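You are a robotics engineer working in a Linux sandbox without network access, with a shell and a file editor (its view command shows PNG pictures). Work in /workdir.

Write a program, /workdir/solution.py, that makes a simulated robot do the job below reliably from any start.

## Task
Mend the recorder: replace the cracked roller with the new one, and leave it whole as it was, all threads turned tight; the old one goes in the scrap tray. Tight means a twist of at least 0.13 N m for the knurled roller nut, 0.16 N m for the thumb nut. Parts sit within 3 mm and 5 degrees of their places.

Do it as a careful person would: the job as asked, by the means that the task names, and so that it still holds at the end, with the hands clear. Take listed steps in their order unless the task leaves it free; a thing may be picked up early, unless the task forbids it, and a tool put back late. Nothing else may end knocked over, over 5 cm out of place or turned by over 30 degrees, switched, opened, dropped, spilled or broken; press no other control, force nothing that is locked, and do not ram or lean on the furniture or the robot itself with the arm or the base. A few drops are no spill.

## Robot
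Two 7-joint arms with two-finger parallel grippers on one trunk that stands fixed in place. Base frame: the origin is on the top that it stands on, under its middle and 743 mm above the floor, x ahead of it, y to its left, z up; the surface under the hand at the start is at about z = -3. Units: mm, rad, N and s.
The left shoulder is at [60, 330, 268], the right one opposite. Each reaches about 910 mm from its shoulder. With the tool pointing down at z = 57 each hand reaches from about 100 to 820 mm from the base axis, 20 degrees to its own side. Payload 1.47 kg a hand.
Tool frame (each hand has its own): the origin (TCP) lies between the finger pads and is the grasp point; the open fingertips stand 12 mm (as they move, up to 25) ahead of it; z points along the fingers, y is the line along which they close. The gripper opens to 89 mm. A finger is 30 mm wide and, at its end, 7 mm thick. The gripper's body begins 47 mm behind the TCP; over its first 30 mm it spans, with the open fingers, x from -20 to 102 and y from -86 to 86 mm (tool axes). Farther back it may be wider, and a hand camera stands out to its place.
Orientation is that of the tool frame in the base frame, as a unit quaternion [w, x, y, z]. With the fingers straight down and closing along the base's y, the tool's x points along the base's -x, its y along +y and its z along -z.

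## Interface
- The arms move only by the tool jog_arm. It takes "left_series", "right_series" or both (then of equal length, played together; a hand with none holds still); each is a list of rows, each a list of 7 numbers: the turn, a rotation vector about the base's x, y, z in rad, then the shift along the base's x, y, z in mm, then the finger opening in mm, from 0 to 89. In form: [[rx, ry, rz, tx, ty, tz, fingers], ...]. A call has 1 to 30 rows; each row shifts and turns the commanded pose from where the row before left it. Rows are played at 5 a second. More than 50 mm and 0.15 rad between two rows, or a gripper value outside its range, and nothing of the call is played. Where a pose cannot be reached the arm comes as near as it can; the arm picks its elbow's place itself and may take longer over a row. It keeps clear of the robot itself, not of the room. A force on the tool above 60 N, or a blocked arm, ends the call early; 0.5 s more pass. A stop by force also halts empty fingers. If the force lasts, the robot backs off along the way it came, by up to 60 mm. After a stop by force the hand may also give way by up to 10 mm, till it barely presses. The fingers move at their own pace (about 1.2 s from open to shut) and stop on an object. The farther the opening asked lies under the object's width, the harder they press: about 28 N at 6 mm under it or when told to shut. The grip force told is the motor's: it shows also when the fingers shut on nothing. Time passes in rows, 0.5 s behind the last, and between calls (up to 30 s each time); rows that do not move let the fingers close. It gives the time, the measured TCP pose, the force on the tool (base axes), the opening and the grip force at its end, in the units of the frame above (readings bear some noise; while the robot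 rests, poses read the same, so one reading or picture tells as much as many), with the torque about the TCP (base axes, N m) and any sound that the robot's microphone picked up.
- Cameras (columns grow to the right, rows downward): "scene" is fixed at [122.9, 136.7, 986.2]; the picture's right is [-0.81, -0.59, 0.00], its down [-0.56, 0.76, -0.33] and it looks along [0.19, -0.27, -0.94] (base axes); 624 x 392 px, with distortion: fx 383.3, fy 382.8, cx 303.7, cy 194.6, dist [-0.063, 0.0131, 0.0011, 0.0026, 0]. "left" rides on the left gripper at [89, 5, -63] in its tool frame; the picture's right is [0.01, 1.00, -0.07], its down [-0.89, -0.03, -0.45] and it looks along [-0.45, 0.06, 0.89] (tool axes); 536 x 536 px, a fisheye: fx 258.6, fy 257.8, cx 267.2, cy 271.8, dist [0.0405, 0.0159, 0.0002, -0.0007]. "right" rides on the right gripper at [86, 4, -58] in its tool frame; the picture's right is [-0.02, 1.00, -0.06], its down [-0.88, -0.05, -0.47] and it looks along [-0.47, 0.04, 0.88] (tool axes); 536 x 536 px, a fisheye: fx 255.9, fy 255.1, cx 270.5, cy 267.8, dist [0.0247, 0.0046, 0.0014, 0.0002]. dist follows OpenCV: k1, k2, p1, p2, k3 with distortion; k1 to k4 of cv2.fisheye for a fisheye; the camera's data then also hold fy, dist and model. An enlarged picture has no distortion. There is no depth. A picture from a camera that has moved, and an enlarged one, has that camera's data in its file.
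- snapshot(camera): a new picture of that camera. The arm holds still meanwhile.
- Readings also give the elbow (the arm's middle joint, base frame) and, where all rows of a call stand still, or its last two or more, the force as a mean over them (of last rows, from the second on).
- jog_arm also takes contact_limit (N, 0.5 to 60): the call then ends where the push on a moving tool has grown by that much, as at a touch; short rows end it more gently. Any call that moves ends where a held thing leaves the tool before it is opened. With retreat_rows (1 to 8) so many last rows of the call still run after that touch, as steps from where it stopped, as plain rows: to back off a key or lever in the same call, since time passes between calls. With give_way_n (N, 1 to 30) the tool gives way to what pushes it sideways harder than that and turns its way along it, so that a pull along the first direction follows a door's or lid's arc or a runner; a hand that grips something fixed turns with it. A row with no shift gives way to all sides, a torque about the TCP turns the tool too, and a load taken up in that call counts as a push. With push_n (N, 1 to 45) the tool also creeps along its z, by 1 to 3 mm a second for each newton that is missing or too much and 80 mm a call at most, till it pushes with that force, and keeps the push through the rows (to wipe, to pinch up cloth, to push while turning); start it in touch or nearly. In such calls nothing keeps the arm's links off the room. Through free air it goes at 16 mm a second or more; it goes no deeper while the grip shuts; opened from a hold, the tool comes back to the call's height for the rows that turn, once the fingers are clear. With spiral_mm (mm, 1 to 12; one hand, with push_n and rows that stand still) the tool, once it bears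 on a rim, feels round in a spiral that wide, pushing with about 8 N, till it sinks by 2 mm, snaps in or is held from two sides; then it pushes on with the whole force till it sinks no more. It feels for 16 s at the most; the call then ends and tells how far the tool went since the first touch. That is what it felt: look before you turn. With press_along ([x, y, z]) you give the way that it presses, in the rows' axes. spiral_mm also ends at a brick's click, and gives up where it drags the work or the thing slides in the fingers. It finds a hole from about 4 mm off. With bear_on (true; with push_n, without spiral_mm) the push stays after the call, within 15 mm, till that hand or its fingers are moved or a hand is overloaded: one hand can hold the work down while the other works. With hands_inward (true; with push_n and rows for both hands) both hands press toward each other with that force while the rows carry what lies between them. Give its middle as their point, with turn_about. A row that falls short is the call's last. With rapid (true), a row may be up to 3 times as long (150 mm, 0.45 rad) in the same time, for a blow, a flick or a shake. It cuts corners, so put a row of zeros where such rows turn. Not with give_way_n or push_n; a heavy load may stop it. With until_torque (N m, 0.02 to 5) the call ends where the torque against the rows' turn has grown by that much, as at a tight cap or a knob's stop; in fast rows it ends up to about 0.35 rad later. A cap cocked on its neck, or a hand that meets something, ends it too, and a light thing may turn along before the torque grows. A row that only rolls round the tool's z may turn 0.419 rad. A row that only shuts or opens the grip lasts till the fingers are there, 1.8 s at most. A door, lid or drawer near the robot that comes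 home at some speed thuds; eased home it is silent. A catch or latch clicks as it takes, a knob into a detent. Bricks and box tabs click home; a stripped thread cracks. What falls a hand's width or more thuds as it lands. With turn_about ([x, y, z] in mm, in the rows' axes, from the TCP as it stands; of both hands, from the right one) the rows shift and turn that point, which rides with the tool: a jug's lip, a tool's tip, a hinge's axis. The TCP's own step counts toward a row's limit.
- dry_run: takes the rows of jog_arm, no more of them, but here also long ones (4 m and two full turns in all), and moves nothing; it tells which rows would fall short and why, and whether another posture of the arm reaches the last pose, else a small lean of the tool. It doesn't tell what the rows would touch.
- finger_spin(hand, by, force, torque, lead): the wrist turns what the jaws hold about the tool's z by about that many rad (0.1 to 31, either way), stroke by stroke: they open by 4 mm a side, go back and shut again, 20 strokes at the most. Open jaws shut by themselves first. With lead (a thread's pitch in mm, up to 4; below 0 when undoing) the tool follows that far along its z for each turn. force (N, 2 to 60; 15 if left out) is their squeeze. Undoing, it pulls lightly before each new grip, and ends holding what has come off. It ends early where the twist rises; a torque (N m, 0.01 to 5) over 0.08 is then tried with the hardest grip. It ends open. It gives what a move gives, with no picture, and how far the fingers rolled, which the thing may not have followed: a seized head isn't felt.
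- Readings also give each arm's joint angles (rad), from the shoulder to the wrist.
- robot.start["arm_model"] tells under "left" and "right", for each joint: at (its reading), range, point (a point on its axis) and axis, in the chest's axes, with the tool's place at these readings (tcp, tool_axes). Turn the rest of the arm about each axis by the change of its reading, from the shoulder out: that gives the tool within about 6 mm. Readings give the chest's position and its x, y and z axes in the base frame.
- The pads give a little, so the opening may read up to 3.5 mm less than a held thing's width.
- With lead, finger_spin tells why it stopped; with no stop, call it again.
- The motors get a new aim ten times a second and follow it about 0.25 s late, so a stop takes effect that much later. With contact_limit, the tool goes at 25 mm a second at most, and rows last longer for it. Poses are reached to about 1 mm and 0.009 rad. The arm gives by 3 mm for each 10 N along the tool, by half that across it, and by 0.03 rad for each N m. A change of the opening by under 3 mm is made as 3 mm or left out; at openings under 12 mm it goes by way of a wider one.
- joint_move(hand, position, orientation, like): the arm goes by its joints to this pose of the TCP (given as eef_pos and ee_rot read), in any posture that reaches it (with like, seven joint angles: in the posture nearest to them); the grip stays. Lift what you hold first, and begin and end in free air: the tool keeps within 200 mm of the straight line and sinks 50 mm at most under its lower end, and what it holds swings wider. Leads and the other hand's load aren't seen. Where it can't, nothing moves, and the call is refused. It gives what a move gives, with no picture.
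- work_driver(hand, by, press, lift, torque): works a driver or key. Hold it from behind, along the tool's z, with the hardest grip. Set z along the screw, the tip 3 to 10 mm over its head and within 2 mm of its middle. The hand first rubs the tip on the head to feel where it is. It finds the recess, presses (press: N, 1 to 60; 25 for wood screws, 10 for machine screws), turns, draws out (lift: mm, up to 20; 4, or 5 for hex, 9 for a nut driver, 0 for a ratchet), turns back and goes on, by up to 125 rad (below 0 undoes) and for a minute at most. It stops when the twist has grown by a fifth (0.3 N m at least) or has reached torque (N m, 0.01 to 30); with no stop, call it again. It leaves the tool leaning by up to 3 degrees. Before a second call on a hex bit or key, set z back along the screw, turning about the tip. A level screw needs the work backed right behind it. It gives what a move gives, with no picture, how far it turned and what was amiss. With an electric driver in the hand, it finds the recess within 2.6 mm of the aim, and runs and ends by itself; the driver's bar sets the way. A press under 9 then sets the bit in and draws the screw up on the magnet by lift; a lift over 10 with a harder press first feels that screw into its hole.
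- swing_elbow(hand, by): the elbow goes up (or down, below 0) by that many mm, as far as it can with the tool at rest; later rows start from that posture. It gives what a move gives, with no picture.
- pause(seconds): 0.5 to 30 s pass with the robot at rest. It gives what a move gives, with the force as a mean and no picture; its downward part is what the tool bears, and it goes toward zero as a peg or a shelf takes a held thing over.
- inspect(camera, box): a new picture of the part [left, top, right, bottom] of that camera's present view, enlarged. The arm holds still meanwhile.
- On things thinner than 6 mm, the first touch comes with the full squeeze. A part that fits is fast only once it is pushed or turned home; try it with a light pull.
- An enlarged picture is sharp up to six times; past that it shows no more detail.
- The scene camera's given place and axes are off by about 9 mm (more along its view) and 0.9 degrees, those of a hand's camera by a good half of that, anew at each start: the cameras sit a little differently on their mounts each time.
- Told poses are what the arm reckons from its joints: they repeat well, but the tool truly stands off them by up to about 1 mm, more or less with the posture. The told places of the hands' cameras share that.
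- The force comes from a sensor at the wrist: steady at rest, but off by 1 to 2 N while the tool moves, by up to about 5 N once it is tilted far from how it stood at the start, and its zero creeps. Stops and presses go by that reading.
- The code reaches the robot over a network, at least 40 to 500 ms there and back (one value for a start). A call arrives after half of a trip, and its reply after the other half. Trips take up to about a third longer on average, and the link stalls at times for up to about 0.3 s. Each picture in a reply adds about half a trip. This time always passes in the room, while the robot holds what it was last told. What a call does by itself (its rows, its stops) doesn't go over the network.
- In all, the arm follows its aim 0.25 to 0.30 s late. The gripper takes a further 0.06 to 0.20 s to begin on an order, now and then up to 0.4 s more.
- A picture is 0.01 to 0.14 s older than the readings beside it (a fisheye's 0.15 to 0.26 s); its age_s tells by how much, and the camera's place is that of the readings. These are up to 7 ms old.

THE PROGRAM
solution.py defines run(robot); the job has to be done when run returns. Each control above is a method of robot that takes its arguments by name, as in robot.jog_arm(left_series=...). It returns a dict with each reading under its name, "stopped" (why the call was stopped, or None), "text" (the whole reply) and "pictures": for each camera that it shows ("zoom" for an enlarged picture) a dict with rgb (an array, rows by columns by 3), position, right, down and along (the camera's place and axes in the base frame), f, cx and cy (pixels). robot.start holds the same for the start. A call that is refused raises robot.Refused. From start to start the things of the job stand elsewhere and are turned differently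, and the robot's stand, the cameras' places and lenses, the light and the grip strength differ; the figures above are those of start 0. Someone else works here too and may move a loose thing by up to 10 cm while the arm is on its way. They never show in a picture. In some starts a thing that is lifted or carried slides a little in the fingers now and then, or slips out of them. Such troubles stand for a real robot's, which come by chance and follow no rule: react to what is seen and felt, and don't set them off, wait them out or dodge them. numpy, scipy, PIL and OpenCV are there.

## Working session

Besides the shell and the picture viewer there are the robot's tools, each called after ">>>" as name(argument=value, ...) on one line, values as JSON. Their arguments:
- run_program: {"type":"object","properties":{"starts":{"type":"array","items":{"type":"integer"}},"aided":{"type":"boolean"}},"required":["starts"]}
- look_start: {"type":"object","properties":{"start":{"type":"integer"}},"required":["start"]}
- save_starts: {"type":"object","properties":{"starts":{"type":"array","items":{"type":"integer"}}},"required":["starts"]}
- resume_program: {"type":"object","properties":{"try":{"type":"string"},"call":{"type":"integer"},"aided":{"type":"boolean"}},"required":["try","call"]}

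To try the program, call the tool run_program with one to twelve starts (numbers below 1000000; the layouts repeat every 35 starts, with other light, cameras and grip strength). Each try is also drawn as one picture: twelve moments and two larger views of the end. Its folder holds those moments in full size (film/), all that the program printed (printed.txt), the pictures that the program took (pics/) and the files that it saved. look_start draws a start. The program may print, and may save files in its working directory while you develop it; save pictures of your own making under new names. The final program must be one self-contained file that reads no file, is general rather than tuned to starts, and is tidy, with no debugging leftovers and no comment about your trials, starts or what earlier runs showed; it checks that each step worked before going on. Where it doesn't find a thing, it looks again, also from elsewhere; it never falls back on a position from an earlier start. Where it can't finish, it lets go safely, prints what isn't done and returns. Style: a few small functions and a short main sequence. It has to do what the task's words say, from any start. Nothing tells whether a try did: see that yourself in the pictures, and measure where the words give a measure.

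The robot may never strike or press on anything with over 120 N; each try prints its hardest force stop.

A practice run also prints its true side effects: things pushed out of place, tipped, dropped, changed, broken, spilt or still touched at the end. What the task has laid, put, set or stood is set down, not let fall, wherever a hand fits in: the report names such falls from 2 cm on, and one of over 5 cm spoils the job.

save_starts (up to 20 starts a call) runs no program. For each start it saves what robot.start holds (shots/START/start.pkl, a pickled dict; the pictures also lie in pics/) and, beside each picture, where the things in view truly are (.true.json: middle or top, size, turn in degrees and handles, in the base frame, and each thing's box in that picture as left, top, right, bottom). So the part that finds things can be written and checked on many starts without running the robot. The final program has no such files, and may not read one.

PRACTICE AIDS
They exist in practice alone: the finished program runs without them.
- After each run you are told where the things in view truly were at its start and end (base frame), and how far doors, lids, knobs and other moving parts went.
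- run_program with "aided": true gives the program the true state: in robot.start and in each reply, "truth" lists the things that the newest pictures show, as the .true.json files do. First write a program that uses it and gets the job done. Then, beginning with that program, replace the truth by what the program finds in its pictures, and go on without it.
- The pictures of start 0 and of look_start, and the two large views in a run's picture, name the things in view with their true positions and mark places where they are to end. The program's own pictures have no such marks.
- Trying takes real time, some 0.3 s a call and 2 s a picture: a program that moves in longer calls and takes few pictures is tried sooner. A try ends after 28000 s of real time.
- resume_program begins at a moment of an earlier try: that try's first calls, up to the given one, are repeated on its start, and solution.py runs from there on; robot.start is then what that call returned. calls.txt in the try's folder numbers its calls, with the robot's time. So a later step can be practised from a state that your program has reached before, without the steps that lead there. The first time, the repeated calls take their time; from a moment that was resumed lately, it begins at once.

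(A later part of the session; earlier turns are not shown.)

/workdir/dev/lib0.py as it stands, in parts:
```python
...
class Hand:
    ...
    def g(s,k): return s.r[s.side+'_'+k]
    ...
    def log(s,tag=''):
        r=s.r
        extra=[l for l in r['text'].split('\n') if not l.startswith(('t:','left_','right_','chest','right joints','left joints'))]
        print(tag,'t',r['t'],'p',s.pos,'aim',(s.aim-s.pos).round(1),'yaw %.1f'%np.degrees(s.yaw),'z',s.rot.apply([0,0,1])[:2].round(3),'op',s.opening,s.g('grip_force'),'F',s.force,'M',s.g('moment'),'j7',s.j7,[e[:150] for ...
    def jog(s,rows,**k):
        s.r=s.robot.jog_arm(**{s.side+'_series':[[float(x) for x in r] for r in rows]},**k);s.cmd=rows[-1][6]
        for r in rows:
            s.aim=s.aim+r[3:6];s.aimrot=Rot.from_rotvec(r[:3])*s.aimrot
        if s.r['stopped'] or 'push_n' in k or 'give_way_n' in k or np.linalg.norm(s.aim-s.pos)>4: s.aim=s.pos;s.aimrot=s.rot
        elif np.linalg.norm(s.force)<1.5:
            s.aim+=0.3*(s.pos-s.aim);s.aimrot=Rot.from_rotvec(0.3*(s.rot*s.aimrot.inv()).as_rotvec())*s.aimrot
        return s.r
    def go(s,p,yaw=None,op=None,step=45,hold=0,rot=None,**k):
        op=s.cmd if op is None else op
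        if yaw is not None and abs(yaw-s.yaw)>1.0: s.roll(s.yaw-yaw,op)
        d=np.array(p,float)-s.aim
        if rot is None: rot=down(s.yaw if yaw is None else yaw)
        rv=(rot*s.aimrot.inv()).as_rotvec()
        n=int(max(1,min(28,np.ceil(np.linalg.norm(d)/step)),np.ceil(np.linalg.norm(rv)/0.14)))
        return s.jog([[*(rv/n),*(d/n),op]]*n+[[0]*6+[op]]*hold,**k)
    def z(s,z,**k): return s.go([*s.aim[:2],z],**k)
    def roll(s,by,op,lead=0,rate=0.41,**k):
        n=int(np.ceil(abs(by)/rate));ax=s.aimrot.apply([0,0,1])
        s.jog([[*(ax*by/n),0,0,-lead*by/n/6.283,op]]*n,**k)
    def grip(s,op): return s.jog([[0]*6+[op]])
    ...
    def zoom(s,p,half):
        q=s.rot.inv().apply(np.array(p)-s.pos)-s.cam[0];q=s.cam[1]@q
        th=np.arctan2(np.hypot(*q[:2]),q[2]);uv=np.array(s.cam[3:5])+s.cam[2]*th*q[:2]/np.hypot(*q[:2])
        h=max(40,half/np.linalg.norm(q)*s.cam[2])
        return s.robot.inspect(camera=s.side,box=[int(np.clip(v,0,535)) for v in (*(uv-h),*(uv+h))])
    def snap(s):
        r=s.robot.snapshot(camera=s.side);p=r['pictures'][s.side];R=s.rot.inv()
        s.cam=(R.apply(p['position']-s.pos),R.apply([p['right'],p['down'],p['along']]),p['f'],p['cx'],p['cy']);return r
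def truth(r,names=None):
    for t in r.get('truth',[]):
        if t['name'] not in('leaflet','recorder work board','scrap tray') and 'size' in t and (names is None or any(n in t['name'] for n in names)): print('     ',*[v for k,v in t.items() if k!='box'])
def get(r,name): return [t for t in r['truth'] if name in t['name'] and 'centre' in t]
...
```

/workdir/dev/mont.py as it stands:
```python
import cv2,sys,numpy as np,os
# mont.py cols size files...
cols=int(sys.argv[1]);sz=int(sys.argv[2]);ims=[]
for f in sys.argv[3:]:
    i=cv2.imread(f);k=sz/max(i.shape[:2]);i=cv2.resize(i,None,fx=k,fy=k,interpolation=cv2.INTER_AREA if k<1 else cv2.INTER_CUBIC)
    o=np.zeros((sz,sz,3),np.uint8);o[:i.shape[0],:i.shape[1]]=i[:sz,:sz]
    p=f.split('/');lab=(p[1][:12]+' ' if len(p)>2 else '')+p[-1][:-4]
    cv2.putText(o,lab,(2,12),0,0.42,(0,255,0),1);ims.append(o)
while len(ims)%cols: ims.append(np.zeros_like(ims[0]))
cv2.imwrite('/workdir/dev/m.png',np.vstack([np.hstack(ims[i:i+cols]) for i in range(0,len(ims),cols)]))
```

```bash
cd /workdir; cut -c1-230 runs/009_start0/printed.txt | head -24; tail -14 runs/009_start0/calls.txt | tr '\n' ';'; python3 dev/mont.py 5 320 $(ls runs/009_start0/pics/*zoom.png | grep -v 000_ ) $(ls runs/009_start0/pics/*right.png | tail -4)
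```

```text
at nut t 263.2 p [309.4   4.4 129.8] aim [ 0.3 -0.2  0. ] yaw -282.7 z [-0.001  0.002] op 28.3 0.1 F [ 0.3 -0.4  0.2] M [0.06, 0.05, 0.01] j7 2.74 
undone t 296.2 p [309.3   4.1 134.1] aim [-0.2  0.1  0.2] yaw 39.7 z [-0.001  0.002] op 18.9 27.6 F [ 1.8  0.7 -1.9] M [0.06, 0.01, 0.0] j7 -2.803 
pull t 297.3 p [309.3   4.1 134.1] aim [0. 0. 0.] yaw 39.6 z [-0.001  0.002] op 18.9 28.1 F [ 0.5 -0.8  0.2] M [0.04, 0.04, 0.02] j7 -2.801 ["stopped in row 2 (right hand): the force on the tool changed by as much as was asked; th
undone t 306.7 p [309.4   4.  133.8] aim [-0.2  0.2  1.1] yaw 40.2 z [0. 0.] op 18.9 28.0 F [ 2. -2.  0.] M [0.0, -0.02, -0.02] j7 -2.396 
pull t 307.8 p [309.4   4.  133.9] aim [0. 0. 0.] yaw 40.2 z [-0.001  0.002] op 18.9 28.1 F [ 0.8 -1.1  0. ] M [0.02, 0.02, 0.01] j7 -2.395 ["stopped in row 2 (right hand): the force on the tool changed by as much as was asked; th
undone t 316.8 p [309.5   4.3 133.6] aim [-0.3 -0.1  1. ] yaw 40.6 z [ 0.003 -0.003] op 18.9 27.9 F [ 3.7  1.  -3.1] M [0.09, -0.1, -0.02] j7 -2.419 
pull t 317.9 p [309.5   4.2 133.6] aim [0. 0. 0.] yaw 40.9 z [ 0.003 -0.003] op 18.9 27.8 F [ 0.7 -1.   0.1] M [0.07, 0.06, 0.01] j7 -2.421 ["stopped in row 2 (right hand): the force on the tool changed by as much as was asked; th
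undone t 326.8 p [308.8   3.7 133.8] aim [0.1 0.4 0.5] yaw 40.1 z [ 0.003 -0.003] op 18.9 27.5 F [ 0.3 -0.1 -1.4] M [0.11, 0.02, 0.02] j7 -2.429 
pull t 327.8 p [308.8   3.7 133.8] aim [0. 0. 0.] yaw 39.9 z [ 0.001 -0.004] op 18.9 28.1 F [ 0.2 -1.2  0.2] M [0.12, 0.08, 0.02] j7 -2.428 ["stopped in row 2 (right hand): the force on the tool changed by as much as was asked; th
undone t 336.5 p [309.4   4.1 134.2] aim [-0.6 -0.2  0.5] yaw 40.5 z [-0.002 -0.005] op 18.9 28.1 F [ 0.4  0.1 -3. ] M [0.1, 0.04, 0.0] j7 -2.44 
pull t 337.6 p [309.4   4.1 134.2] aim [0. 0. 0.] yaw 40.3 z [-0.    -0.004] op 18.9 28.2 F [ 0.2 -0.6 -0.6] M [0.03, 0.09, 0.02] j7 -2.438 ["stopped in row 2 (right hand): the force on the tool changed by as much as was asked; th
undone t 346.7 p [308.2   4.  135.2] aim [ 0.8  0.  -0.1] yaw 40.2 z [ 0.001 -0.004] op 18.9 27.7 F [0.  0.2 0. ] M [-0.02, 0.01, 0.0] j7 -2.449 
pull t 348.2 p [308.9   4.4 143.9] aim [ 0.1 -0.3 -0.6] yaw 39.9 z [ 0.001 -0.004] op 18.9 27.6 F [ 0.3 -0.4 -0.1] M [0.05, 0.05, 0.0] j7 -2.449 
      new roller [386.0, -210.0, 17.0] [32.0, 32.0, 17.0] -66.0 0 [8.0, 25.0]
      nylon washer [309.0, 4.0, 99.0] [27.0, 27.0, 5.0] -92.0 0 [97.0, 102.0]
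      knurled roller nut [309.0, 4.0, 145.0] [19.0, 19.0, 11.0] -11.0 1 [139.0, 151.0]
      cracked roller [309.0, 4.0, 88.0] [32.0, 32.0, 17.0] -92.0 0 [80.0, 97.0]
set nut t 357.7 p [299.8 -89.6 101.2] aim [0. 0. 0.] yaw -271.9 z [ 0.003 -0.   ] op 18.9 28.1 F [ 0.3 -0.3  0.6] M [0.03, 0.05, 0.01] j7 2.7 ["stopped in row 10 (right hand): the force on the tool changed by as much as was asked;
touch beside washer t 368.6 p [309.6   3.3 114.9] aim [-0.   0.2  0.1] yaw -271.9 z [-0.004 -0.001] op 38.0 0.0 F [ 0.2 -0.2  0.4] M [0.02, 0.04, 0.01] j7 2.532 
washer t 370.9 p [310.2   3.6 123.8] aim [-0.2 -0.1 -0.2] yaw -271.9 z [-0.004 -0.001] op 27.1 27.7 F [ 0.2 -0.6  0. ] M [0.06, 0.08, -0.01] j7 2.56 
up t 372.4 p [309.8   4.4 145.2] aim [ 0.1 -0.6 -0.1] yaw -271.9 z [-0.003  0.   ] op 27.1 28.2 F [ 0.3 -0.2  0.2] M [0.03, 0.04, 0.01] j7 2.611 
      new roller [386.0, -210.0, 17.0] [32.0, 32.0, 17.0] -66.0 0 [8.0, 25.0]
      nylon washer [310.0, 5.0, 141.0] [27.0, 27.0, 5.0] -92.0 1 [138.0, 144.0]
      knurled roller nut [300.0, -90.0, 80.0] [19.0, 19.0, 11.0] -13.0 0 [75.0, 86.0]
236 400.9 s jog_arm;237 400.9 s snapshot;238 402.0 s jog_arm;239 403.3 s jog_arm;240 403.4 s snapshot;241 403.5 s inspect;242 405.2 s jog_arm;243 406.6 s jog_arm;244 407.8 s jog_arm;245 410.5 s jog_arm;246 410.6 s snapshot;247 410.7 s inspect;248 410.9 s inspect;249 412.0 s pause;
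```

View /workdir/dev/m.png

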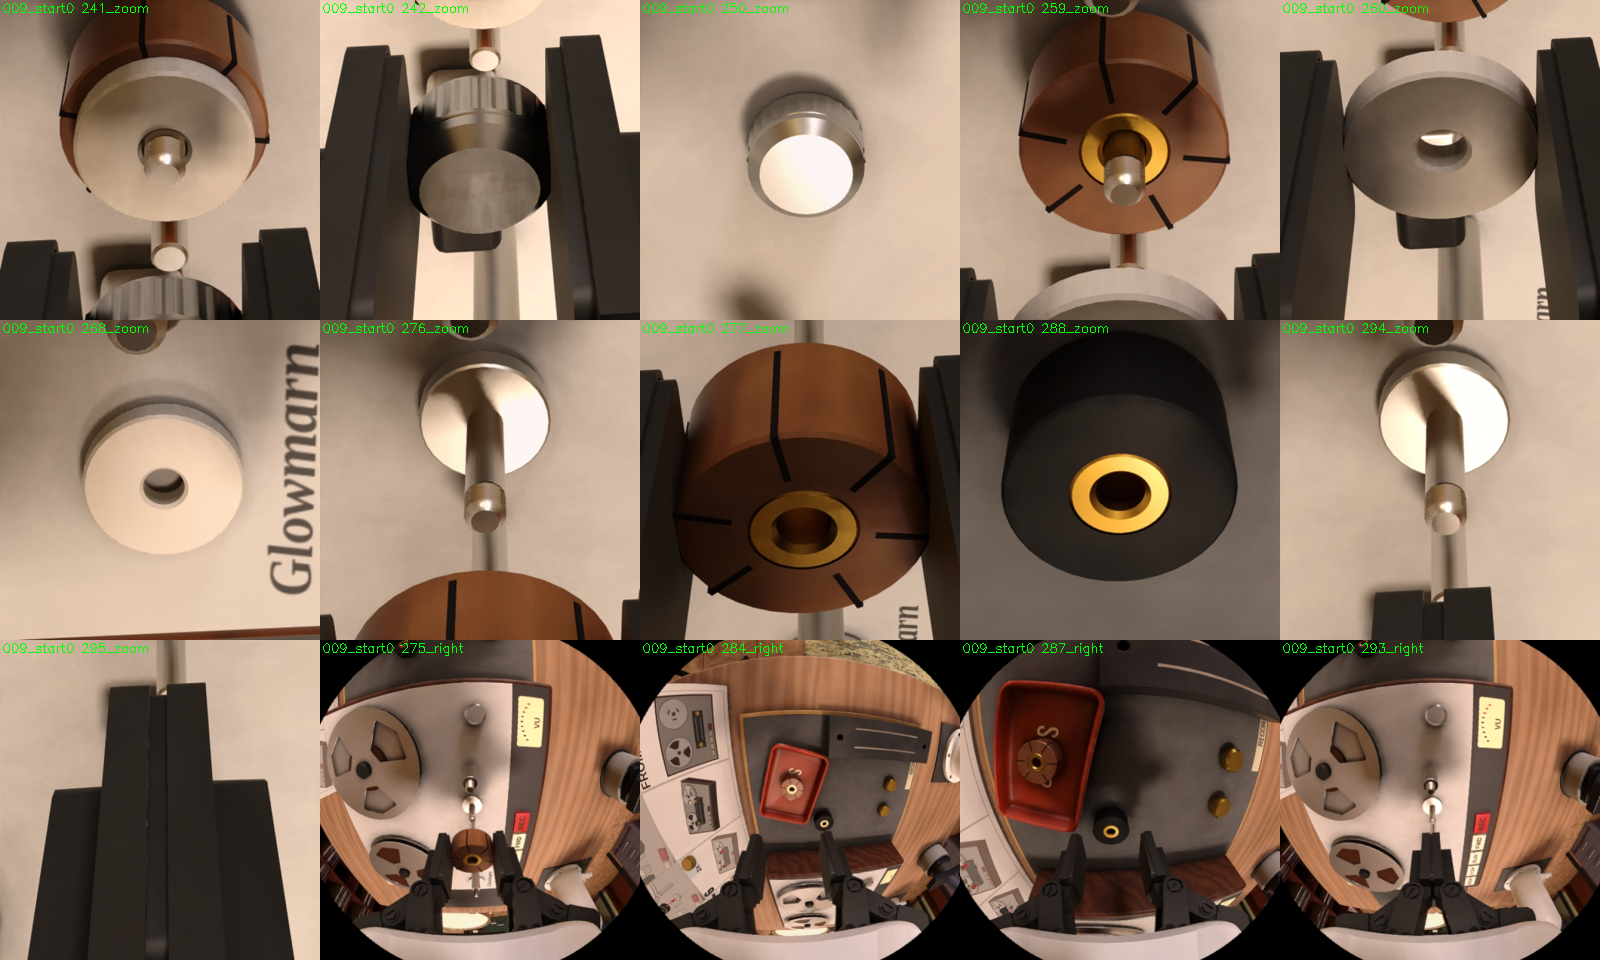

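```bash
cd /workdir; cat dev/lib0.py > solution.py; cat >> solution.py <<'E'
def run(robot):
    H=Hand(robot,'right');a=np.radians(-2);Y=a-1.5*np.pi
    S=np.array([309.4,4.0])
    H.go([386,-210,165],-0.2,44);H.z(70);H.snap();H.zoom([386,-210,20],20);H.z(8+4+25,contact_limit=3);H.grip(0);H.log('new')
    H.snap();H.zoom(H.pos-[0,0,22],20)
    H.z(165)
    H.go([*S,165],Y);truth(H.snap(),['new']);H.zoom(H.pos-[0,0,22],20);H.log()
    for off in ([0,3],[0,2],[0,1],[0,0],[0,-1],[0,-2],[0,-3],[3,0],[2,0],[1,0],[-1,0],[-2,0]):
        H.go([*(S+off),143]);H.z(130,contact_limit=4,step=1.5);H.log(str(off));H.z(143)
    H.go([*(S+[3,0]),143]);H.z(130,contact_limit=4,step=1.5);H.log('rim')
    H.jog([[0]*7]*5,push_n=6,spiral_mm=5);print(H.r['text']);H.log('spiral')
    truth(H.snap(),['new','recorder']);H.zoom(H.pos-[0,0,22],20)
    H.z(100,contact_limit=8,step=2);H.log('home')
    H.grip(44);H.z(165)
    truth(H.snap(),['new','recorder']);H.zoom([*S,97],20)
    robot.pause(seconds=0.5)
E
```

```text
(no output)
```

>>> resume_program(try="009_start0", call=249, aided=true)

```text
start 0: the program ran to its end; ended at 493 s after 61 calls; force stops 0; side effects: none; picture: runs/010_start0/film.png
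truly, at the start (base frame, mm): new roller middle [386.0, -210.0, 17.0], turned -66.0 degrees; head cover middle [311.0, 34.0, 110.0], turned -92.0 degrees; thumb nut middle [314.0, 107.0, 131.0], turned -92.0 degrees; thumb nut middle [308.0, -38.0, 131.0], turned -92.0 degrees; scrap tray top [435.0, -278.0, 12.0], turned 72.0 degrees; scrap tray middle [435.0, -278.0, 19.0], turned 72.0 degrees; recorder middle [364.0, 32.0, 70.0], turned -92.0 degrees; leaflet middle [622.0, -229.0, 130.0], turned -92.0 degrees; recorder work board middle [368.0, 32.0, 3.0], turned -92.0 degrees
truly, at the end (base frame, mm): new roller middle [309.0, 4.0, 88.0], turned 36.0 degrees; nylon washer middle [315.0, 155.0, 77.0], turned -109.0 degrees; head cover middle [297.0, -345.0, 22.0], turned -2.0 degrees; knurled roller nut middle [300.0, -90.0, 80.0], turned -15.0 degrees; thumb nut middle [269.0, -269.0, 15.0], turned -76.0 degrees; thumb nut middle [272.0, -218.0, 15.0], turned 149.0 degrees; cracked roller middle [434.0, -278.0, 21.0], turned -93.0 degrees; scrap tray top [435.0, -277.0, 12.0], turned 72.0 degrees; recorder middle [363.0, 32.0, 70.0], turned -92.0 degrees; recorder work board middle [368.0, 32.0, 3.0], turned -92.0 degrees; scrap tray middle [435.0, -277.0, 19.0], turned 72.0 degrees; leaflet middle [622.0, -229.0, 130.0], turned -92.0 degrees; snare drum second tension screw middle [363.0, 595.0, -39.0], turned to -0.0 degrees (shut 0.0, open 360.0)
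truly, parts that move: snare drum second tension screw turns from 0 (shut) to 360 (open) degrees: -0 at the start, -0 to -0 on the way, -0 at the end
.  138.5] aim [0. 0. 0.] yaw -272.1 z [ 0.004 -0.004] op 32.0 28.3 F [ 0.1 -0.8  0.7] M [0.08, 0.06, 0.0] j7 2.585 ["stopped in row 6 (right hand): the force on the tool changed by as much as was asked; the commanded pose now lies on the row's line, as far along as t"]
rim t 479.2 p [312.5   3.9 138.2] aim [0. 0. 0.] yaw -272.1 z [-0.001  0.004] op 32.0 27.7 F [ 0.3 -0.5  0.6] M [0.06, 0.05, 0.01] j7 2.557 ["stopped in row 6 (right hand): the force on the tool changed by as much as was asked; the commanded pose now lies on the row's line, as far along as t"]
t: 487.6
left_eef_pos: [330.7, 449.9, 380.1]
left_ee_rot: [0.0, 0.0, 1.0, -0.001]
left_wrist_force: [0.2, 0.1, 0.2]
left_mean force: [0.23, 0.11, 0.11]
left_moment: [-0.02, 0.04, 0.0]
left_opening: 88.8
left_grip_force: 0.2
left_joint angles: [0.84, -0.937, -0.665, 2.091, -0.539, 1.829, -2.889]
left_elbow: [-57.0, 509.1, 475.0]
right_eef_pos: [309.2, 4.5, 110.1]
right_ee_rot: [0.0, -0.693, 0.721, 0.0]
right_wrist_force: [0.4, -0.6, 1.2]
right_mean force: [0.72, -0.77, 4.1]
right_moment: [0.09, 0.07, 0.01]
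right_opening: 32.0
right_grip_force: 28.2
right_joint angles: [-1.566, -0.01, 2.496, 2.403, 0.01, 0.731, 2.531]
right_elbow: [91.0, -284.9, 561.1]
right joints allow a turn about the tool's z of: [0.524, -5.585]
the right tool went since the first touch: [-3.3, 0.4, -28.3]
chest position: [0.2, -0.2, 268.0]
chest axes: [[1.0, 0.0, 0.0], [0.0, 1.0, 0.0], [0.0, 0.0, 1.0]]
stopped in row 5 (right hand): it sank and bears again, or is held from two sides; the commanded pose is now the measured one
spiral t 487.6 p [309.2   4.5 110.1] aim [0. 0. 0.] yaw -272.3 z [0. 0.] op 32.0 28.2 F [ 0.4 -0.6  1.2] M [0.09, 0.07, 0.01] j7 2.531 ['the right tool went since the first touch: [-3.3, 0.4, -28.3]', 'stopped in row 5 (right hand): it sank and bears again, or is held from two sides; the commanded pose is now the measured one']
      new roller [309.0, 4.0, 88.0] [32.0, 32.0, 17.0] 36.0 0 [80.0, 97.0]
      recorder [363.0, 32.0, 70.0] [327.0, 276.0, 124.0] -92.0 0 [8.0, 132.0]
home t 489.2 p [309.4   4.7 110. ] aim [0. 0. 0.] yaw -272.3 z [0. 0.] op 32.0 27.5 F [ 0.4 -0.5  0.8] M [0.03, 0.06, 0.01] j7 2.529 ["stopped in row 4 (right hand): the force on the tool changed by as much as was asked; the commanded pose now lies on the row's line, as far along as t"]
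      new roller [309.0, 4.0, 88.0] [32.0, 32.0, 17.0] 36.0 0 [80.0, 97.0]
      recorder [363.0, 32.0, 70.0] [327.0, 276.0, 124.0] -92.0 0 [8.0, 132.0]
```

```bash
cd /workdir; cut -c1-170 runs/010_start0/printed.txt | head -16; tail -2 runs/010_start0/calls.txt
cat dev/lib0.py > solution.py; cat >> solution.py <<'E'
def run(robot):
    H=Hand(robot,'right');a=np.radians(-2);Y=a-1.5*np.pi
    S=np.array([309.3,4.4])
    H.go([315.1,155.4,165],Y,38);H.z(110);H.z(90,contact_limit=3,step=2);H.log('deck');H.z(H.pos[2]+1.5);H.grip(0);H.log('washer')
    H.z(165);H.go([*S,165],Y);H.z(142);H.z(118,contact_limit=4,step=2);H.log('washer on')
    H.grip(38);H.z(165);truth(H.snap(),['new','washer']);H.zoom([*S,97],20)
    H.go([299.8,-89.6,165],Y,30);H.z(110);H.z(75+25.3+3,contact_limit=3,step=2);H.grip(0);H.log('nut')
    H.z(165);H.go([*S,165],0.3);H.roll(-2.8-H.j7,0);H.z(142);H.z(125,contact_limit=3,step=1.5);H.log('nut on')
    robot.pause(seconds=0.5)
    for i in range(7):
        if i==0: H.jog([[0,0,0,0,0,-1.5,0]]);H.log('press')
        else: H.grip(0)
        H.roll(2.8-H.j7,0,1,until_torque=0.1);H.log('turn')
        truth(H.snap(),['knurl'])
        H.grip(28);H.roll(-2.8-H.j7,28)
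    robot.pause(seconds=0.5)
    for i in range(3):
        H.grip(0);H.log('shut')
        H.roll(2.8-H.j7,0,1,rate=0.2,until_torque=0.1);H.log('turn')
        truth(H.snap(),['knurl'])
        if H.r['stopped']: break
        H.grip(28);H.roll(-2.8-H.j7,28)
    print(H.r['text'])
    robot.pause(seconds=0.5)
    for i in range(25):
        H.roll(0.03,0);H.log('more')
        if i%4==3: truth(H.r,['knurl'])
    truth(H.snap(),['knurl'])
E
```

```text
new t 425.1 p [ 386.5 -209.3   37.1] aim [-0.1 -0.1 -0.1] yaw -11.6 z [-0.006  0.001] op 32.0 27.9 F [0.4 0.  0.4] M [0.03, 0.05, 0.01] j7 -1.709 
      new roller [309.0, 5.0, 143.0] [32.0, 32.0, 17.0] 36.0 0 [134.0, 151.0]
 t 431.8 p [309.3   4.7 165.1] aim [ 0.1 -0.5 -0.1] yaw -271.9 z [-0.001  0.001] op 32.0 28.0 F [ 0.5 -0.5  0.4] M [0.09, 0.06, 0.01] j7 2.578 
[0, 3] t 434.8 p [309.9   6.6 138.6] aim [0. 0. 0.] yaw -272.1 z [0.    0.006] op 32.0 27.8 F [ 0.1 -0.2  0.7] M [0.0, 0.06, 0.01] j7 2.559 ["stopped in row 6 (right hand
[0, 2] t 438.4 p [308.8   6.1 138.1] aim [0. 0. 0.] yaw -272.1 z [ 0.006 -0.003] op 32.0 27.7 F [ 0.4 -0.8  0.7] M [0.08, 0.06, 0.01] j7 2.573 ["stopped in row 6 (right h
[0, 1] t 441.8 p [309.8   5.2 137.6] aim [0. 0. 0.] yaw -272.1 z [-0.001  0.004] op 32.0 27.5 F [ 0.  -0.7  0.6] M [0.05, 0.01, 0.01] j7 2.559 ["stopped in row 6 (right h
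[0, 0] t 445.9 p [309.6   4.3 129.7] aim [-0.1 -0.2  0.2] yaw -272.1 z [-0.001  0.004] op 32.0 28.1 F [ 0.2 -0.1 -0.2] M [0.02, 0.04, 0.01] j7 2.552 
[0, -1] t 450.4 p [309.4   3.  137.3] aim [0. 0. 0.] yaw -272.1 z [0.    0.006] op 32.0 28.0 F [0.6 0.  0.6] M [0.12, 0.09, 0.01] j7 2.562 ["stopped in row 7 (right hand)
[0, -2] t 453.9 p [309.2   1.7 138.5] aim [0. 0. 0.] yaw -271.9 z [-0.002 -0.007] op 32.0 27.6 F [ 0.4 -0.3  0.7] M [0.01, 0.07, 0.01] j7 2.567 ["stopped in row 6 (right 
[0, -3] t 457.3 p [309.7   1.1 138.3] aim [0. 0. 0.] yaw -271.9 z [-0.003  0.006] op 32.0 27.4 F [ 0.1 -0.4  0.5] M [0.02, 0.05, 0.01] j7 2.562 ["stopped in row 6 (right 
[3, 0] t 461.0 p [312.2   4.2 138.5] aim [0. 0. 0.] yaw -271.9 z [ 0.006 -0.003] op 32.0 28.0 F [ 0.2 -0.1  0.5] M [0.03, 0.04, 0.02] j7 2.564 ["stopped in row 6 (right h
[2, 0] t 464.5 p [311.3   3.6 138.1] aim [0. 0. 0.] yaw -271.9 z [-0.001  0.004] op 32.0 27.5 F [ 0.1 -0.3  0.4] M [0.06, 0.06, 0.01] j7 2.557 ["stopped in row 6 (right h
[1, 0] t 468.1 p [310.6   4.6 137.3] aim [0. 0. 0.] yaw -271.9 z [ 0.003 -0.003] op 32.0 27.5 F [ 0.3 -0.7  0.3] M [0.05, 0.13, 0.02] j7 2.569 ["stopped in row 7 (right h
[-1, 0] t 472.1 p [309.    4.2 136.4] aim [0. 0. 0.] yaw -272.1 z [-0.001  0.004] op 32.0 27.5 F [ 1.3 -0.1 -0.5] M [0.03, 0.04, 0.0] j7 2.564 ["stopped in row 8 (right h
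[-2, 0] t 475.8 p [307.    4.  138.5] aim [0. 0. 0.] yaw -272.1 z [ 0.004 -0.004] op 32.0 28.3 F [ 0.1 -0.8  0.7] M [0.08, 0.06, 0.0] j7 2.585 ["stopped in row 6 (right h
rim t 479.2 p [312.5   3.9 138.2] aim [0. 0. 0.] yaw -272.1 z [-0.001  0.004] op 32.0 27.7 F [ 0.3 -0.5  0.6] M [0.06, 0.05, 0.01] j7 2.557 ["stopped in row 6 (right hand
309 491.7 s inspect
310 492.9 s pause
```

>>> resume_program(try="010_start0", call=310, aided=true)

```text
start 0: the program ran to its end; ended at 616 s after 90 calls; force stops 0; side effects: reeler washer is still touched; reeler nut is still touched; picture: runs/011_start0/film.png
truly, at the start (base frame, mm): new roller middle [386.0, -210.0, 17.0], turned -66.0 degrees; head cover middle [311.0, 34.0, 110.0], turned -92.0 degrees; thumb nut middle [314.0, 107.0, 131.0], turned -92.0 degrees; thumb nut middle [308.0, -38.0, 131.0], turned -92.0 degrees; scrap tray top [435.0, -278.0, 12.0], turned 72.0 degrees; scrap tray middle [435.0, -278.0, 19.0], turned 72.0 degrees; recorder middle [364.0, 32.0, 70.0], turned -92.0 degrees; leaflet middle [622.0, -229.0, 130.0], turned -92.0 degrees; recorder work board middle [368.0, 32.0, 3.0], turned -92.0 degrees
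truly, at the end (base frame, mm): new roller middle [309.0, 4.0, 88.0], turned -70.0 degrees; nylon washer middle [309.0, 4.0, 99.0], turned 145.0 degrees; head cover middle [297.0, -345.0, 22.0], turned -2.0 degrees; knurled roller nut middle [309.0, 4.0, 108.0], turned 91.0 degrees; thumb nut middle [269.0, -269.0, 15.0], turned -76.0 degrees; thumb nut middle [272.0, -218.0, 15.0], turned 149.0 degrees; cracked roller middle [434.0, -278.0, 21.0], turned -93.0 degrees; scrap tray top [435.0, -277.0, 12.0], turned 72.0 degrees; recorder middle [363.0, 32.0, 70.0], turned -92.0 degrees; recorder work board middle [368.0, 32.0, 3.0], turned -92.0 degrees; scrap tray middle [435.0, -277.0, 19.0], turned 72.0 degrees; leaflet middle [622.0, -229.0, 130.0], turned -92.0 degrees; snare drum second tension screw middle [363.0, 595.0, -39.0], turned to -0.0 degrees (shut 0.0, open 360.0)
truly, parts that move: snare drum second tension screw turns from 0 (shut) to 360 (open) degrees: -0 at the start, -0 to -0 on the way, -0 at the end
 F [ 0.7 -0.2 -0.1] M [0.05, 0.11, 0.1] j7 -0.635 
more t 604.9 p [309.5   4.4 126.8] aim [-0.1  0.   0. ] yaw -46.8 z [-0.006  0.001] op 18.9 27.7 F [ 0.8 -0.6 -0.1] M [0.06, 0.11, 0.11] j7 -0.6 
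      knurled roller nut [309.0, 4.0, 108.0] [19.0, 19.0, 11.0] 113.0 0 [103.0, 114.0]
more t 605.8 p [309.5   4.4 126.8] aim [-0.  0.  0.] yaw -48.3 z [-0.006  0.001] op 18.9 27.6 F [0.5 0.  0.2] M [0.02, 0.1, 0.07] j7 -0.576 
more t 606.6 p [309.5   4.4 126.8] aim [-0.  0.  0.] yaw -50.2 z [-0.005  0.003] op 18.9 27.8 F [ 0.4 -0.2  0.4] M [0.04, 0.08, 0.07] j7 -0.546 
more t 607.5 p [309.5   4.4 126.8] aim [-0.  0.  0.] yaw -52.0 z [-0.005  0.003] op 18.9 27.5 F [ 0.5 -0.4  0.2] M [0.03, 0.08, 0.08] j7 -0.517 
more t 608.3 p [309.5   4.4 126.8] aim [-0.  0.  0.] yaw -53.7 z [-0.005  0.003] op 18.9 28.0 F [ 0.9 -0.5  0.2] M [0.03, 0.1, 0.08] j7 -0.489 
      knurled roller nut [309.0, 4.0, 108.0] [19.0, 19.0, 11.0] 106.0 0 [103.0, 114.0]
more t 609.1 p [309.5   4.4 126.8] aim [-0.  0.  0.] yaw -55.4 z [-0.004  0.   ] op 18.9 27.8 F [ 0.8 -0.1  0.3] M [0.02, 0.09, 0.09] j7 -0.461 
more t 610.0 p [309.5   4.4 126.8] aim [-0.  0.  0.] yaw -57.0 z [-0.004  0.   ] op 18.9 27.9 F [0.5 0.1 0.5] M [0.03, 0.05, 0.08] j7 -0.435 
more t 610.8 p [309.5   4.4 126.8] aim [-0.  0.  0.] yaw -58.7 z [-0.004  0.   ] op 18.9 27.9 F [0.7 0.1 0.4] M [0.05, 0.08, 0.1] j7 -0.407 
more t 611.6 p [309.5   4.4 126.8] aim [-0.  0.  0.] yaw -60.4 z [-0.004  0.   ] op 18.9 27.9 F [0.7 0.2 0.4] M [0.01, 0.08, 0.09] j7 -0.38 
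      knurled roller nut [309.0, 4.0, 108.0] [19.0, 19.0, 11.0] 100.0 0 [103.0, 114.0]
more t 612.5 p [309.5   4.4 126.8] aim [-0.  0.  0.] yaw -62.3 z [-0.004  0.   ] op 18.9 28.0 F [ 0.6 -0.3  0.4] M [0.03, 0.07, 0.09] j7 -0.347 
more t 613.3 p [309.5   4.4 126.8] aim [-0.  0.  0.] yaw -63.8 z [-0.004  0.   ] op 18.9 28.0 F [ 0.4 -0.3  0.5] M [0.01, 0.05, 0.1] j7 -0.325 
more t 614.1 p [309.5   4.5 126.8] aim [-0.  -0.1  0. ] yaw -65.8 z [-0.004  0.   ] op 18.9 27.8 F [ 0.3 -0.2  0.3] M [0.04, 0.07, 0.09] j7 -0.293 
more t 615.0 p [309.5   4.5 126.8] aim [-0. -0.  0.] yaw -67.2 z [-0.003  0.002] op 18.9 27.9 F [ 0.9 -0.3  0.2] M [0.07, 0.11, 0.08] j7 -0.264 
      knurled roller nut [309.0, 4.0, 108.0] [19.0, 19.0, 11.0] 93.0 0 [103.0, 114.0]
more t 615.8 p [309.5   4.5 126.8] aim [-0. -0.  0.] yaw -69.1 z [-0.006  0.002] op 18.9 27.6 F [ 0.5 -0.4  0.5] M [0.04, 0.07, 0.1] j7 -0.234 
      knurled roller nut [309.0, 4.0, 108.0] [19.0, 19.0, 11.0] 91.0 0 [103.0, 114.0]
```

```bash
cd /workdir; grep -v '^left\|^right_\|^chest' runs/011_start0/printed.txt | cut -c1-250 | head -28
```

```text
deck t 497.6 p [315.3 156.4 101.6] aim [0. 0. 0.] yaw -271.9 z [ 0.003 -0.   ] op 38.0 0.1 F [ 0.5 -0.3  0.5] M [0.05, 0.08, 0.01] j7 2.477 ["stopped in row 7 (right hand): the force on the tool changed by as much as was asked; the commanded pose now
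washer t 499.7 p [315.2 155.9 102.7] aim [0.  0.2 0.2] yaw -271.9 z [-0.003 -0.006] op 26.5 27.9 F [ 0.5 -0.2  0.1] M [0.05, 0.08, 0.01] j7 2.477 
washer on t 505.6 p [309.9   4.7 128.2] aim [0. 0. 0.] yaw -271.9 z [0.    0.003] op 26.5 28.3 F [ 0.4 -0.4  0.2] M [0.06, 0.07, 0.01] j7 2.564 ["stopped in row 9 (right hand): the force on the tool changed by as much as was asked; the commanded pose
      new roller [309.0, 3.0, 88.0] [32.0, 32.0, 17.0] 36.0 0 [80.0, 97.0]
      nylon washer [309.0, 4.0, 99.0] [27.0, 27.0, 5.0] -107.0 0 [97.0, 102.0]
nut t 513.1 p [299.5 -89.9 103.6] aim [ 0.1  0.1 -0.2] yaw -272.3 z [-0.004  0.004] op 18.9 27.8 F [ 0.3 -0.3  0.7] M [0.07, 0.07, 0.01] j7 2.653 
nut on t 522.4 p [309.5   4.6 136.2] aim [0. 0. 0.] yaw 80.2 z [ 0.001 -0.002] op 18.9 28.4 F [ 0.4 -0.2  0.4] M [0.03, 0.04, 0.03] j7 -2.742 ["stopped in row 6 (right hand): the force on the tool changed by as much as was asked; the commanded pose n
press t 524.3 p [309.5   4.6 136.1] aim [ 0.   0.  -1.4] yaw 80.2 z [ 0.001 -0.002] op 18.9 27.8 F [ 0.1 -0.9  2.6] M [0.01, 0.06, 0.03] j7 -2.742 
turn t 527.9 p [309.    4.8 135.7] aim [ 0.5 -0.2 -1.9] yaw -237.5 z [-0.004  0.   ] op 18.9 27.9 F [-2.5 -1.4  6. ] M [0.04, 0.16, 0.01] j7 2.239 
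      knurled roller nut [309.0, 4.0, 113.0] [19.0, 19.0, 11.0] 20.0 0 [108.0, 119.0]
turn t 537.8 p [309.1   4.5 132.5] aim [0.1 0.1 0.7] yaw -238.6 z [ 0.002 -0.001] op 19.1 28.2 F [1.2 0.2 0.7] M [-0.01, 0.11, 0.03] j7 2.271 
      knurled roller nut [309.0, 4.0, 112.0] [19.0, 19.0, 11.0] 89.0 0 [107.0, 118.0]
turn t 547.7 p [308.9   4.8 131.2] aim [ 0.4 -0.2  0.7] yaw -238.3 z [0.001 0.002] op 18.9 28.3 F [-1.7 -0.6  3.4] M [0.06, 0.15, 0.02] j7 2.283 
      knurled roller nut [309.0, 4.0, 112.0] [19.0, 19.0, 11.0] 160.0 0 [106.0, 117.0]
turn t 557.0 p [308.9   4.8 130.7] aim [ 0.7 -0.4 -0.3] yaw -238.5 z [-0.002  0.001] op 18.9 28.0 F [-1.5 -1.7  4. ] M [0.04, 0.15, 0.02] j7 2.306 
      knurled roller nut [309.0, 4.0, 111.0] [19.0, 19.0, 11.0] -132.0 0 [105.0, 116.0]
turn t 566.4 p [309.2   4.5 129.1] aim [ 0.3 -0.1  0.1] yaw -238.4 z [ 0.002 -0.001] op 18.9 27.6 F [-0.1 -1.8  3.8] M [0.0, 0.16, 0.02] j7 2.321 
      knurled roller nut [309.0, 4.0, 110.0] [19.0, 19.0, 11.0] -66.0 0 [104.0, 116.0]
turn t 576.1 p [309.    4.7 128. ] aim [ 0.3 -0.  -0.1] yaw -238.3 z [0. 0.] op 19.1 28.3 F [-0.4 -2.1  3.8] M [0.02, 0.1, 0.02] j7 2.337 
      knurled roller nut [309.0, 4.0, 109.0] [19.0, 19.0, 11.0] -1.0 0 [104.0, 115.0]
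turn t 584.2 p [309.6   4.2 126.9] aim [0. 0. 0.] yaw -65.0 z [-0.001 -0.002] op 19.1 27.9 F [1.  0.4 0.8] M [0.06, 0.04, -0.01] j7 -0.298 ['stopped in row 7 (right hand): the torque grew by the amount asked; the commanded pose is now the measured on
      knurled roller nut [309.0, 4.0, 109.0] [19.0, 19.0, 11.0] -123.0 0 [103.0, 114.0]
shut t 590.1 p [309.5   4.2 126.9] aim [ 0.2 -0.1  0. ] yaw 78.1 z [-0.002 -0.001] op 18.9 28.0 F [ 0.1 -0.1  0.4] M [0.04, 0.07, 0.01] j7 -2.698 
turn t 593.7 p [309.4   4.4 126.8] aim [0. 0. 0.] yaw -26.4 z [-0.006  0.001] op 18.9 28.3 F [ 0.5 -0.2  0.3] M [0.04, 0.07, -0.04] j7 -0.939 ['stopped in row 11 (right hand): the torque grew by the amount asked; the commanded pose is now the measure
      knurled roller nut [309.0, 4.0, 109.0] [19.0, 19.0, 11.0] 133.0 0 [103.0, 114.0]
t: 593.7
right joints allow a turn about the tool's z of: [4.712, -2.094]
stopped in row 11 (right hand): the torque grew by the amount asked; the commanded pose is now the measured one
```

```bash
cd /workdir; tail -2 runs/011_start0/calls.txt; grep pause runs/011_start0/calls.txt
cat dev/lib0.py > solution.py; cat >> solution.py <<'E'
def run(robot):
    H=Hand(robot,'right');a=np.radians(-2);Y=a-1.5*np.pi
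    S=np.array([309.3,4.4])
    H.grip(28);H.go([*S,129.5]);H.roll(-2.8-H.j7,28);H.grip(0);H.snap()
    for i in range(28):
        H.roll(0.2,0);print(H.r['t'],round(np.degrees(H.yaw)),H.force,H.g('moment'),[(t['yaw'],t['foot_top_z']) for t in get(H.r,'knurl')+get(H.r,'washer')+get(H.r,'new')],[l for l in H.r['text'].split('\n') if not l.startswith(('t:','left','right','chest'))])
    H.r=robot.pause(seconds=1);print(H.r['text'])
E
```

```text
399 615.8 s jog_arm
400 615.9 s snapshot
149 255.8 s pause
249 414.3 s pause
310 493.1 s pause
334 523.5 s pause
370 588.7 s pause
374 594.9 s pause
```

>>> resume_program(try="011_start0", call=399, aided=true)

```text
start 0: the program ran to its end; ended at 648 s after 34 calls; force stops 0; side effects: reeler nut is still touched; picture: runs/012_start0/film.png
truly, at the start (base frame, mm): new roller middle [386.0, -210.0, 17.0], turned -66.0 degrees; head cover middle [311.0, 34.0, 110.0], turned -92.0 degrees; thumb nut middle [314.0, 107.0, 131.0], turned -92.0 degrees; thumb nut middle [308.0, -38.0, 131.0], turned -92.0 degrees; scrap tray top [435.0, -278.0, 12.0], turned 72.0 degrees; scrap tray middle [435.0, -278.0, 19.0], turned 72.0 degrees; recorder middle [364.0, 32.0, 70.0], turned -92.0 degrees; leaflet middle [622.0, -229.0, 130.0], turned -92.0 degrees; recorder work board middle [368.0, 32.0, 3.0], turned -92.0 degrees
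truly, at the end (base frame, mm): new roller middle [309.0, 4.0, 88.0], turned -70.0 degrees; nylon washer middle [309.0, 4.0, 99.0], turned 145.0 degrees; head cover middle [297.0, -345.0, 22.0], turned -2.0 degrees; knurled roller nut middle [309.0, 4.0, 108.0], turned -147.0 degrees; thumb nut middle [269.0, -269.0, 15.0], turned -76.0 degrees; thumb nut middle [272.0, -218.0, 15.0], turned 149.0 degrees; cracked roller middle [434.0, -278.0, 21.0], turned -93.0 degrees; scrap tray top [435.0, -277.0, 12.0], turned 72.0 degrees; recorder middle [363.0, 32.0, 70.0], turned -92.0 degrees; recorder work board middle [368.0, 32.0, 3.0], turned -92.0 degrees; scrap tray middle [435.0, -277.0, 19.0], turned 72.0 degrees; leaflet middle [622.0, -229.0, 130.0], turned -92.0 degrees; snare drum second tension screw middle [363.0, 595.0, -39.0], turned to -0.0 degrees (shut 0.0, open 360.0)
truly, parts that move: snare drum second tension screw turns from 0 (shut) to 360 (open) degrees: -0 at the start, -0 to -0 on the way, -0 at the end
, (-70.0, [80.0, 97.0])] []
634.0 -94 [0.5 0.  0.2] [0.05, 0.06, 0.01] [(-80.0, [102.0, 113.0]), (145.0, [97.0, 102.0]), (-70.0, [80.0, 97.0])] []
634.8 -106 [ 0.8 -0.4  0.3] [0.05, 0.07, 0.02] [(-92.0, [102.0, 113.0]), (145.0, [97.0, 102.0]), (-70.0, [80.0, 97.0])] []
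636.4 -117 [0.7 0.3 0.1] [0.07, 0.04, 0.01] [(-103.0, [102.0, 113.0]), (145.0, [97.0, 102.0]), (-70.0, [80.0, 97.0])] []
637.3 -129 [0.9 0.4 0.2] [0.02, 0.06, 0.03] [(-115.0, [102.0, 113.0]), (145.0, [97.0, 102.0]), (-70.0, [80.0, 97.0])] []
638.1 -140 [0.8 0.7 0.1] [0.05, 0.07, 0.07] [(-126.0, [102.0, 113.0]), (145.0, [97.0, 102.0]), (-70.0, [80.0, 97.0])] []
638.9 -151 [ 1.   0.1 -0.1] [0.0, 0.02, 0.19] [(-137.0, [102.0, 113.0]), (145.0, [97.0, 102.0]), (-70.0, [80.0, 97.0])] []
639.8 -163 [2.5 1.6 0.3] [0.04, 0.04, 0.22] [(-146.0, [102.0, 113.0]), (145.0, [97.0, 102.0]), (-70.0, [80.0, 97.0])] []
640.6 -174 [ 0.6 -0.3 -0.1] [0.04, 0.09, 0.16] [(-147.0, [102.0, 113.0]), (145.0, [97.0, 102.0]), (-70.0, [80.0, 97.0])] []
641.4 -186 [ 0.3  0.3 -0.3] [0.06, 0.09, 0.16] [(-147.0, [102.0, 113.0]), (145.0, [97.0, 102.0]), (-70.0, [80.0, 97.0])] []
642.3 -197 [0.7 0.8 0.1] [0.01, 0.11, 0.23] [(-147.0, [102.0, 113.0]), (145.0, [97.0, 102.0]), (-70.0, [80.0, 97.0])] []
643.1 -208 [0.8 0.1 0. ] [0.1, 0.09, 0.17] [(-147.0, [102.0, 113.0]), (145.0, [97.0, 102.0]), (-70.0, [80.0, 97.0])] []
643.9 -220 [ 0.4 -0.6  0.1] [0.04, 0.1, 0.12] [(-147.0, [102.0, 113.0]), (145.0, [97.0, 102.0]), (-70.0, [80.0, 97.0])] []
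645.6 -232 [ 0.6 -0.2  0.2] [0.03, 0.05, 0.2] [(-147.0, [102.0, 113.0]), (145.0, [97.0, 102.0]), (-70.0, [80.0, 97.0])] []
646.4 -243 [-0.3  0.8  0.3] [0.05, 0.11, 0.11] [(-147.0, [102.0, 113.0]), (145.0, [97.0, 102.0]), (-70.0, [80.0, 97.0])] []
t: 648.0
left_eef_pos: [330.7, 449.9, 380.1]
left_ee_rot: [0.0, 0.0, 1.0, -0.001]
left_wrist_force: [0.4, 0.3, 0.5]
left_mean force: [0.42, 0.23, 0.37]
left_moment: [-0.04, 0.07, 0.0]
left_opening: 88.8
left_grip_force: 0.1
left_joint angles: [0.84, -0.937, -0.665, 2.091, -0.539, 1.829, -2.889]
left_elbow: [-57.0, 509.1, 474.9]
right_eef_pos: [309.6, 4.1, 129.9]
right_ee_rot: [0.0, 0.852, -0.524, -0.003]
right_wrist_force: [-1.7, 1.2, 0.2]
right_mean force: [-1.28, 1.12, 0.18]
right_moment: [0.12, 0.07, -0.04]
right_opening: 18.9
right_grip_force: 28.4
right_joint angles: [-0.7, 0.372, 1.662, 2.361, -0.482, 0.876, 2.395]
right_elbow: [172.0, -356.1, 543.0]
chest position: [0.2, -0.2, 268.0]
chest axes: [[1.0, 0.0, 0.0], [0.0, 1.0, 0.0], [0.0, 0.0, 1.0]]
```

```bash
cd /workdir; head -8 runs/012_start0/printed.txt
```

```text
622.2 66 [ 0.6 -0.2 -0.1] [0.05, 0.08, 0.03] [(79.0, [103.0, 114.0]), (145.0, [97.0, 102.0]), (-70.0, [80.0, 97.0])] []
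623.1 55 [ 0.7 -0.8  0.1] [0.07, 0.06, 0.03] [(68.0, [103.0, 114.0]), (145.0, [97.0, 102.0]), (-70.0, [80.0, 97.0])] []
623.9 43 [0.3 0.1 0.2] [0.04, 0.11, 0.01] [(57.0, [103.0, 114.0]), (145.0, [97.0, 102.0]), (-70.0, [80.0, 97.0])] []
624.8 32 [0.4 0.3 0.1] [0.05, 0.08, 0.02] [(45.0, [103.0, 114.0]), (145.0, [97.0, 102.0]), (-70.0, [80.0, 97.0])] []
625.6 20 [0.7 0.  0.4] [0.04, 0.13, 0.01] [(34.0, [103.0, 114.0]), (145.0, [97.0, 102.0]), (-70.0, [80.0, 97.0])] []
626.4 9 [0.3 0.2 0.1] [0.04, 0.04, 0.02] [(23.0, [103.0, 114.0]), (145.0, [97.0, 102.0]), (-70.0, [80.0, 97.0])] []
627.2 -3 [0.9 0.  0.1] [0.06, 0.08, 0.02] [(11.0, [103.0, 114.0]), (145.0, [97.0, 102.0]), (-70.0, [80.0, 97.0])] []
628.1 -14 [ 0.4 -0.5  0.2] [0.08, 0.08, 0.02] [(0.0, [103.0, 114.0]), (145.0, [97.0, 102.0]), (-70.0, [80.0, 97.0])] []
```

```bash
cd /workdir; cat > dev/coarse.py <<'E'
import numpy as np, cv2
from scipy import ndimage
from itertools import combinations
def project(p,P):
    q=(P-p['position'])@np.array([p['right'],p['down'],p['along']]).T
    if p.get('model')=='fisheye':
        r=np.hypot(q[...,0],q[...,1])+1e-9;th=np.arctan2(r,q[...,2])
        k=th*np.polyval([*p['dist'][::-1],1],th**2)/r
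    else: k=1/np.maximum(q[...,2],1)
    return q[...,:2]*k[...,None]*[p['f'],p.get('fy',p['f'])]+[p['cx'],p['cy']]
def ortho(p,c,half,z,res=1.0):
    t=np.arange(-half,half,res)
    P=np.stack(np.broadcast_arrays(c[0]+t[:,None],c[1]+t[None],z),-1)
    uv=project(p,P).astype(np.float32)
    return cv2.remap(p['rgb'],uv,None,cv2.INTER_LINEAR).astype(np.float32),P
def ring(im,a,b):
    t=np.arange(-int(b),int(b)+1);r=np.hypot(t[:,None],t);k=((r>=a)&(r<=b)).astype(np.float32)
    return cv2.filter2D(im,-1,k/k.sum())
def find_nuts(p):
    im,P=ortho(p,p['position'],330,130,1.5)
    y=(im[...,1]-im[...,2])/(im.sum(-1)+15)
    sc=ring(y,0,6)-ring(y,10,14)
    pk=np.argwhere((sc==ndimage.maximum_filter(sc,15))&(sc>0.05))
    out=[]
    for a,b in combinations(pk,2):
        if a[1]>b[1]:a,b=b,a
        d=(b-a)*1.5
        if not 125<np.hypot(*d)<165: continue
        mid=(a+np.linspace(.25,.75,12)[:,None]*(b-a)).round().astype(int)
        ym=y[tuple(mid.T)]
        out.append((min(sc[tuple(a)],sc[tuple(b)])-np.ptp(ym),P[tuple(a)],P[tuple(b)]))
    return sorted(out,key=lambda o:-o[0])
if __name__=='__main__':
    import pickle,json
    for s in range(40):
        d=pickle.load(open(f'shots/{s}/start.pkl','rb'))
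        T=[t for t in json.load(open(f'shots/{s}/pics/000_left.true.json'))['things'] if t['name']=='thumb nut']
        T=np.array(sorted([t['centre'] for t in T],key=lambda c:c[1]))
        line=f'{s:2d}'
        for c in('left','right'):
            o=find_nuts(d['pictures'][c])
            line+=f'   {c} {d["pictures"][c]["rgb"].mean():.0f} '+(f'{o[0][0]:.2f} next {o[1][0] if len(o)>1 else 0:.2f} err {np.abs(np.array(o[0][1:])-T)[:,:2].max():.0f}' if o else 'none')
        print(line)
E
python3 dev/coarse.py
```

```text
 0   left 78 0.19 next 0.04 err 9   right 89 none
 1   left 88 0.24 next 0.09 err 2   right 76 0.10 next 0.04 err 16
 2   left 76 0.23 next 0.05 err 5   right 88 0.10 next 0.04 err 28
 3   left 113 0.24 next 0.03 err 11   right 91 0.15 next 0.03 err 8
 4   left 82 0.23 next 0.11 err 3   right 99 0.09 next 0.07 err 10
 5   left 73 0.19 next -0.19 err 7   right 76 0.11 next 0.00 err 5
 6   left 83 0.19 next 0.07 err 5   right 77 0.15 next 0.07 err 5
 7   left 86 0.25 next 0.07 err 4   right 83 0.07 next 0.05 err 12
 8   left 93 0.20 next 0.06 err 7   right 104 0.11 next 0.05 err 6
 9   left 70 0.20 next 0.08 err 4   right 69 0.17 next 0.07 err 4
10   left 79 0.16 next 0.10 err 17   right 86 0.09 next 0.07 err 257
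11   left 84 0.25 next 0.07 err 8   right 85 0.08 next 0.06 err 8
12   left 100 0.18 next 0.04 err 10   right 96 0.04 next 0.01 err 120
13   left 91 0.21 next 0.07 err 9   right 97 0.11 next 0.06 err 6
14   left 87 0.09 next 0.08 err 6   right 92 0.03 next 0.03 err 331
15   left 84 0.11 next 0.11 err 98   right 88 0.08 next 0.07 err 348
16   left 87 0.21 next 0.14 err 6   right 76 0.09 next 0.08 err 352
17   left 87 0.24 next 0.07 err 6   right 97 0.10 next 0.05 err 16
18   left 106 0.13 next 0.04 err 9   right 90 0.06 next 0.05 err 7
19   left 80 0.17 next 0.05 err 13   right 69 0.11 next 0.05 err 14
20   left 83 0.10 next 0.06 err 5   right 89 0.21 next 0.02 err 10
21   left 93 0.17 next 0.04 err 1   right 88 0.04 next 0.01 err 340
22   left 78 0.20 next 0.09 err 4   right 70 0.07 next 0.05 err 215
23   left 94 0.22 next 0.11 err 3   right 70 0.16 next 0.05 err 7
24   left 88 0.23 next 0.07 err 2   right 91 0.08 next 0.05 err 9
25   left 78 0.28 next 0.05 err 9   right 78 0.23 next 0.04 err 3
26   left 78 0.16 next 0.05 err 2   right 74 0.05 next 0.05 err 256
27   left 95 0.12 next 0.09 err 9   right 95 0.07 next 0.06 err 437
28   left 80 0.20 next 0.10 err 7   right 91 0.14 next 0.10 err 14
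29   left 92 0.26 next 0.06 err 8   right 79 0.12 next 0.05 err 16
30   left 77 0.23 next 0.09 err 7   right 86 0.19 next 0.10 err 11
31   left 95 0.18 next 0.12 err 10   right 86 0.10 next 0.08 err 253
32   left 108 0.31 next 0.05 err 6   right 103 0.09 next 0.05 err 14
33   left 82 0.28 next 0.07 err 8   right 74 0.13 next 0.05 err 10
34   left 87 0.05 next 0.05 err 166   right 88 0.26 next 0.10 err 7
35   left 94 0.19 next 0.07 err 6   right 89 0.20 next 0.08 err 6
36   left 103 0.13 next 0.06 err 3   right 101 0.07 next 0.06 err 21
37   left 83 0.19 next 0.10 err 8   right 83 0.07 next 0.06 err 306
38   left 86 0.25 next 0.04 err 4   right 79 0.16 next 0.07 err 2
39   left 74 0.25 next 0.12 err 8   right 92 0.08 next 0.07 err 7
```

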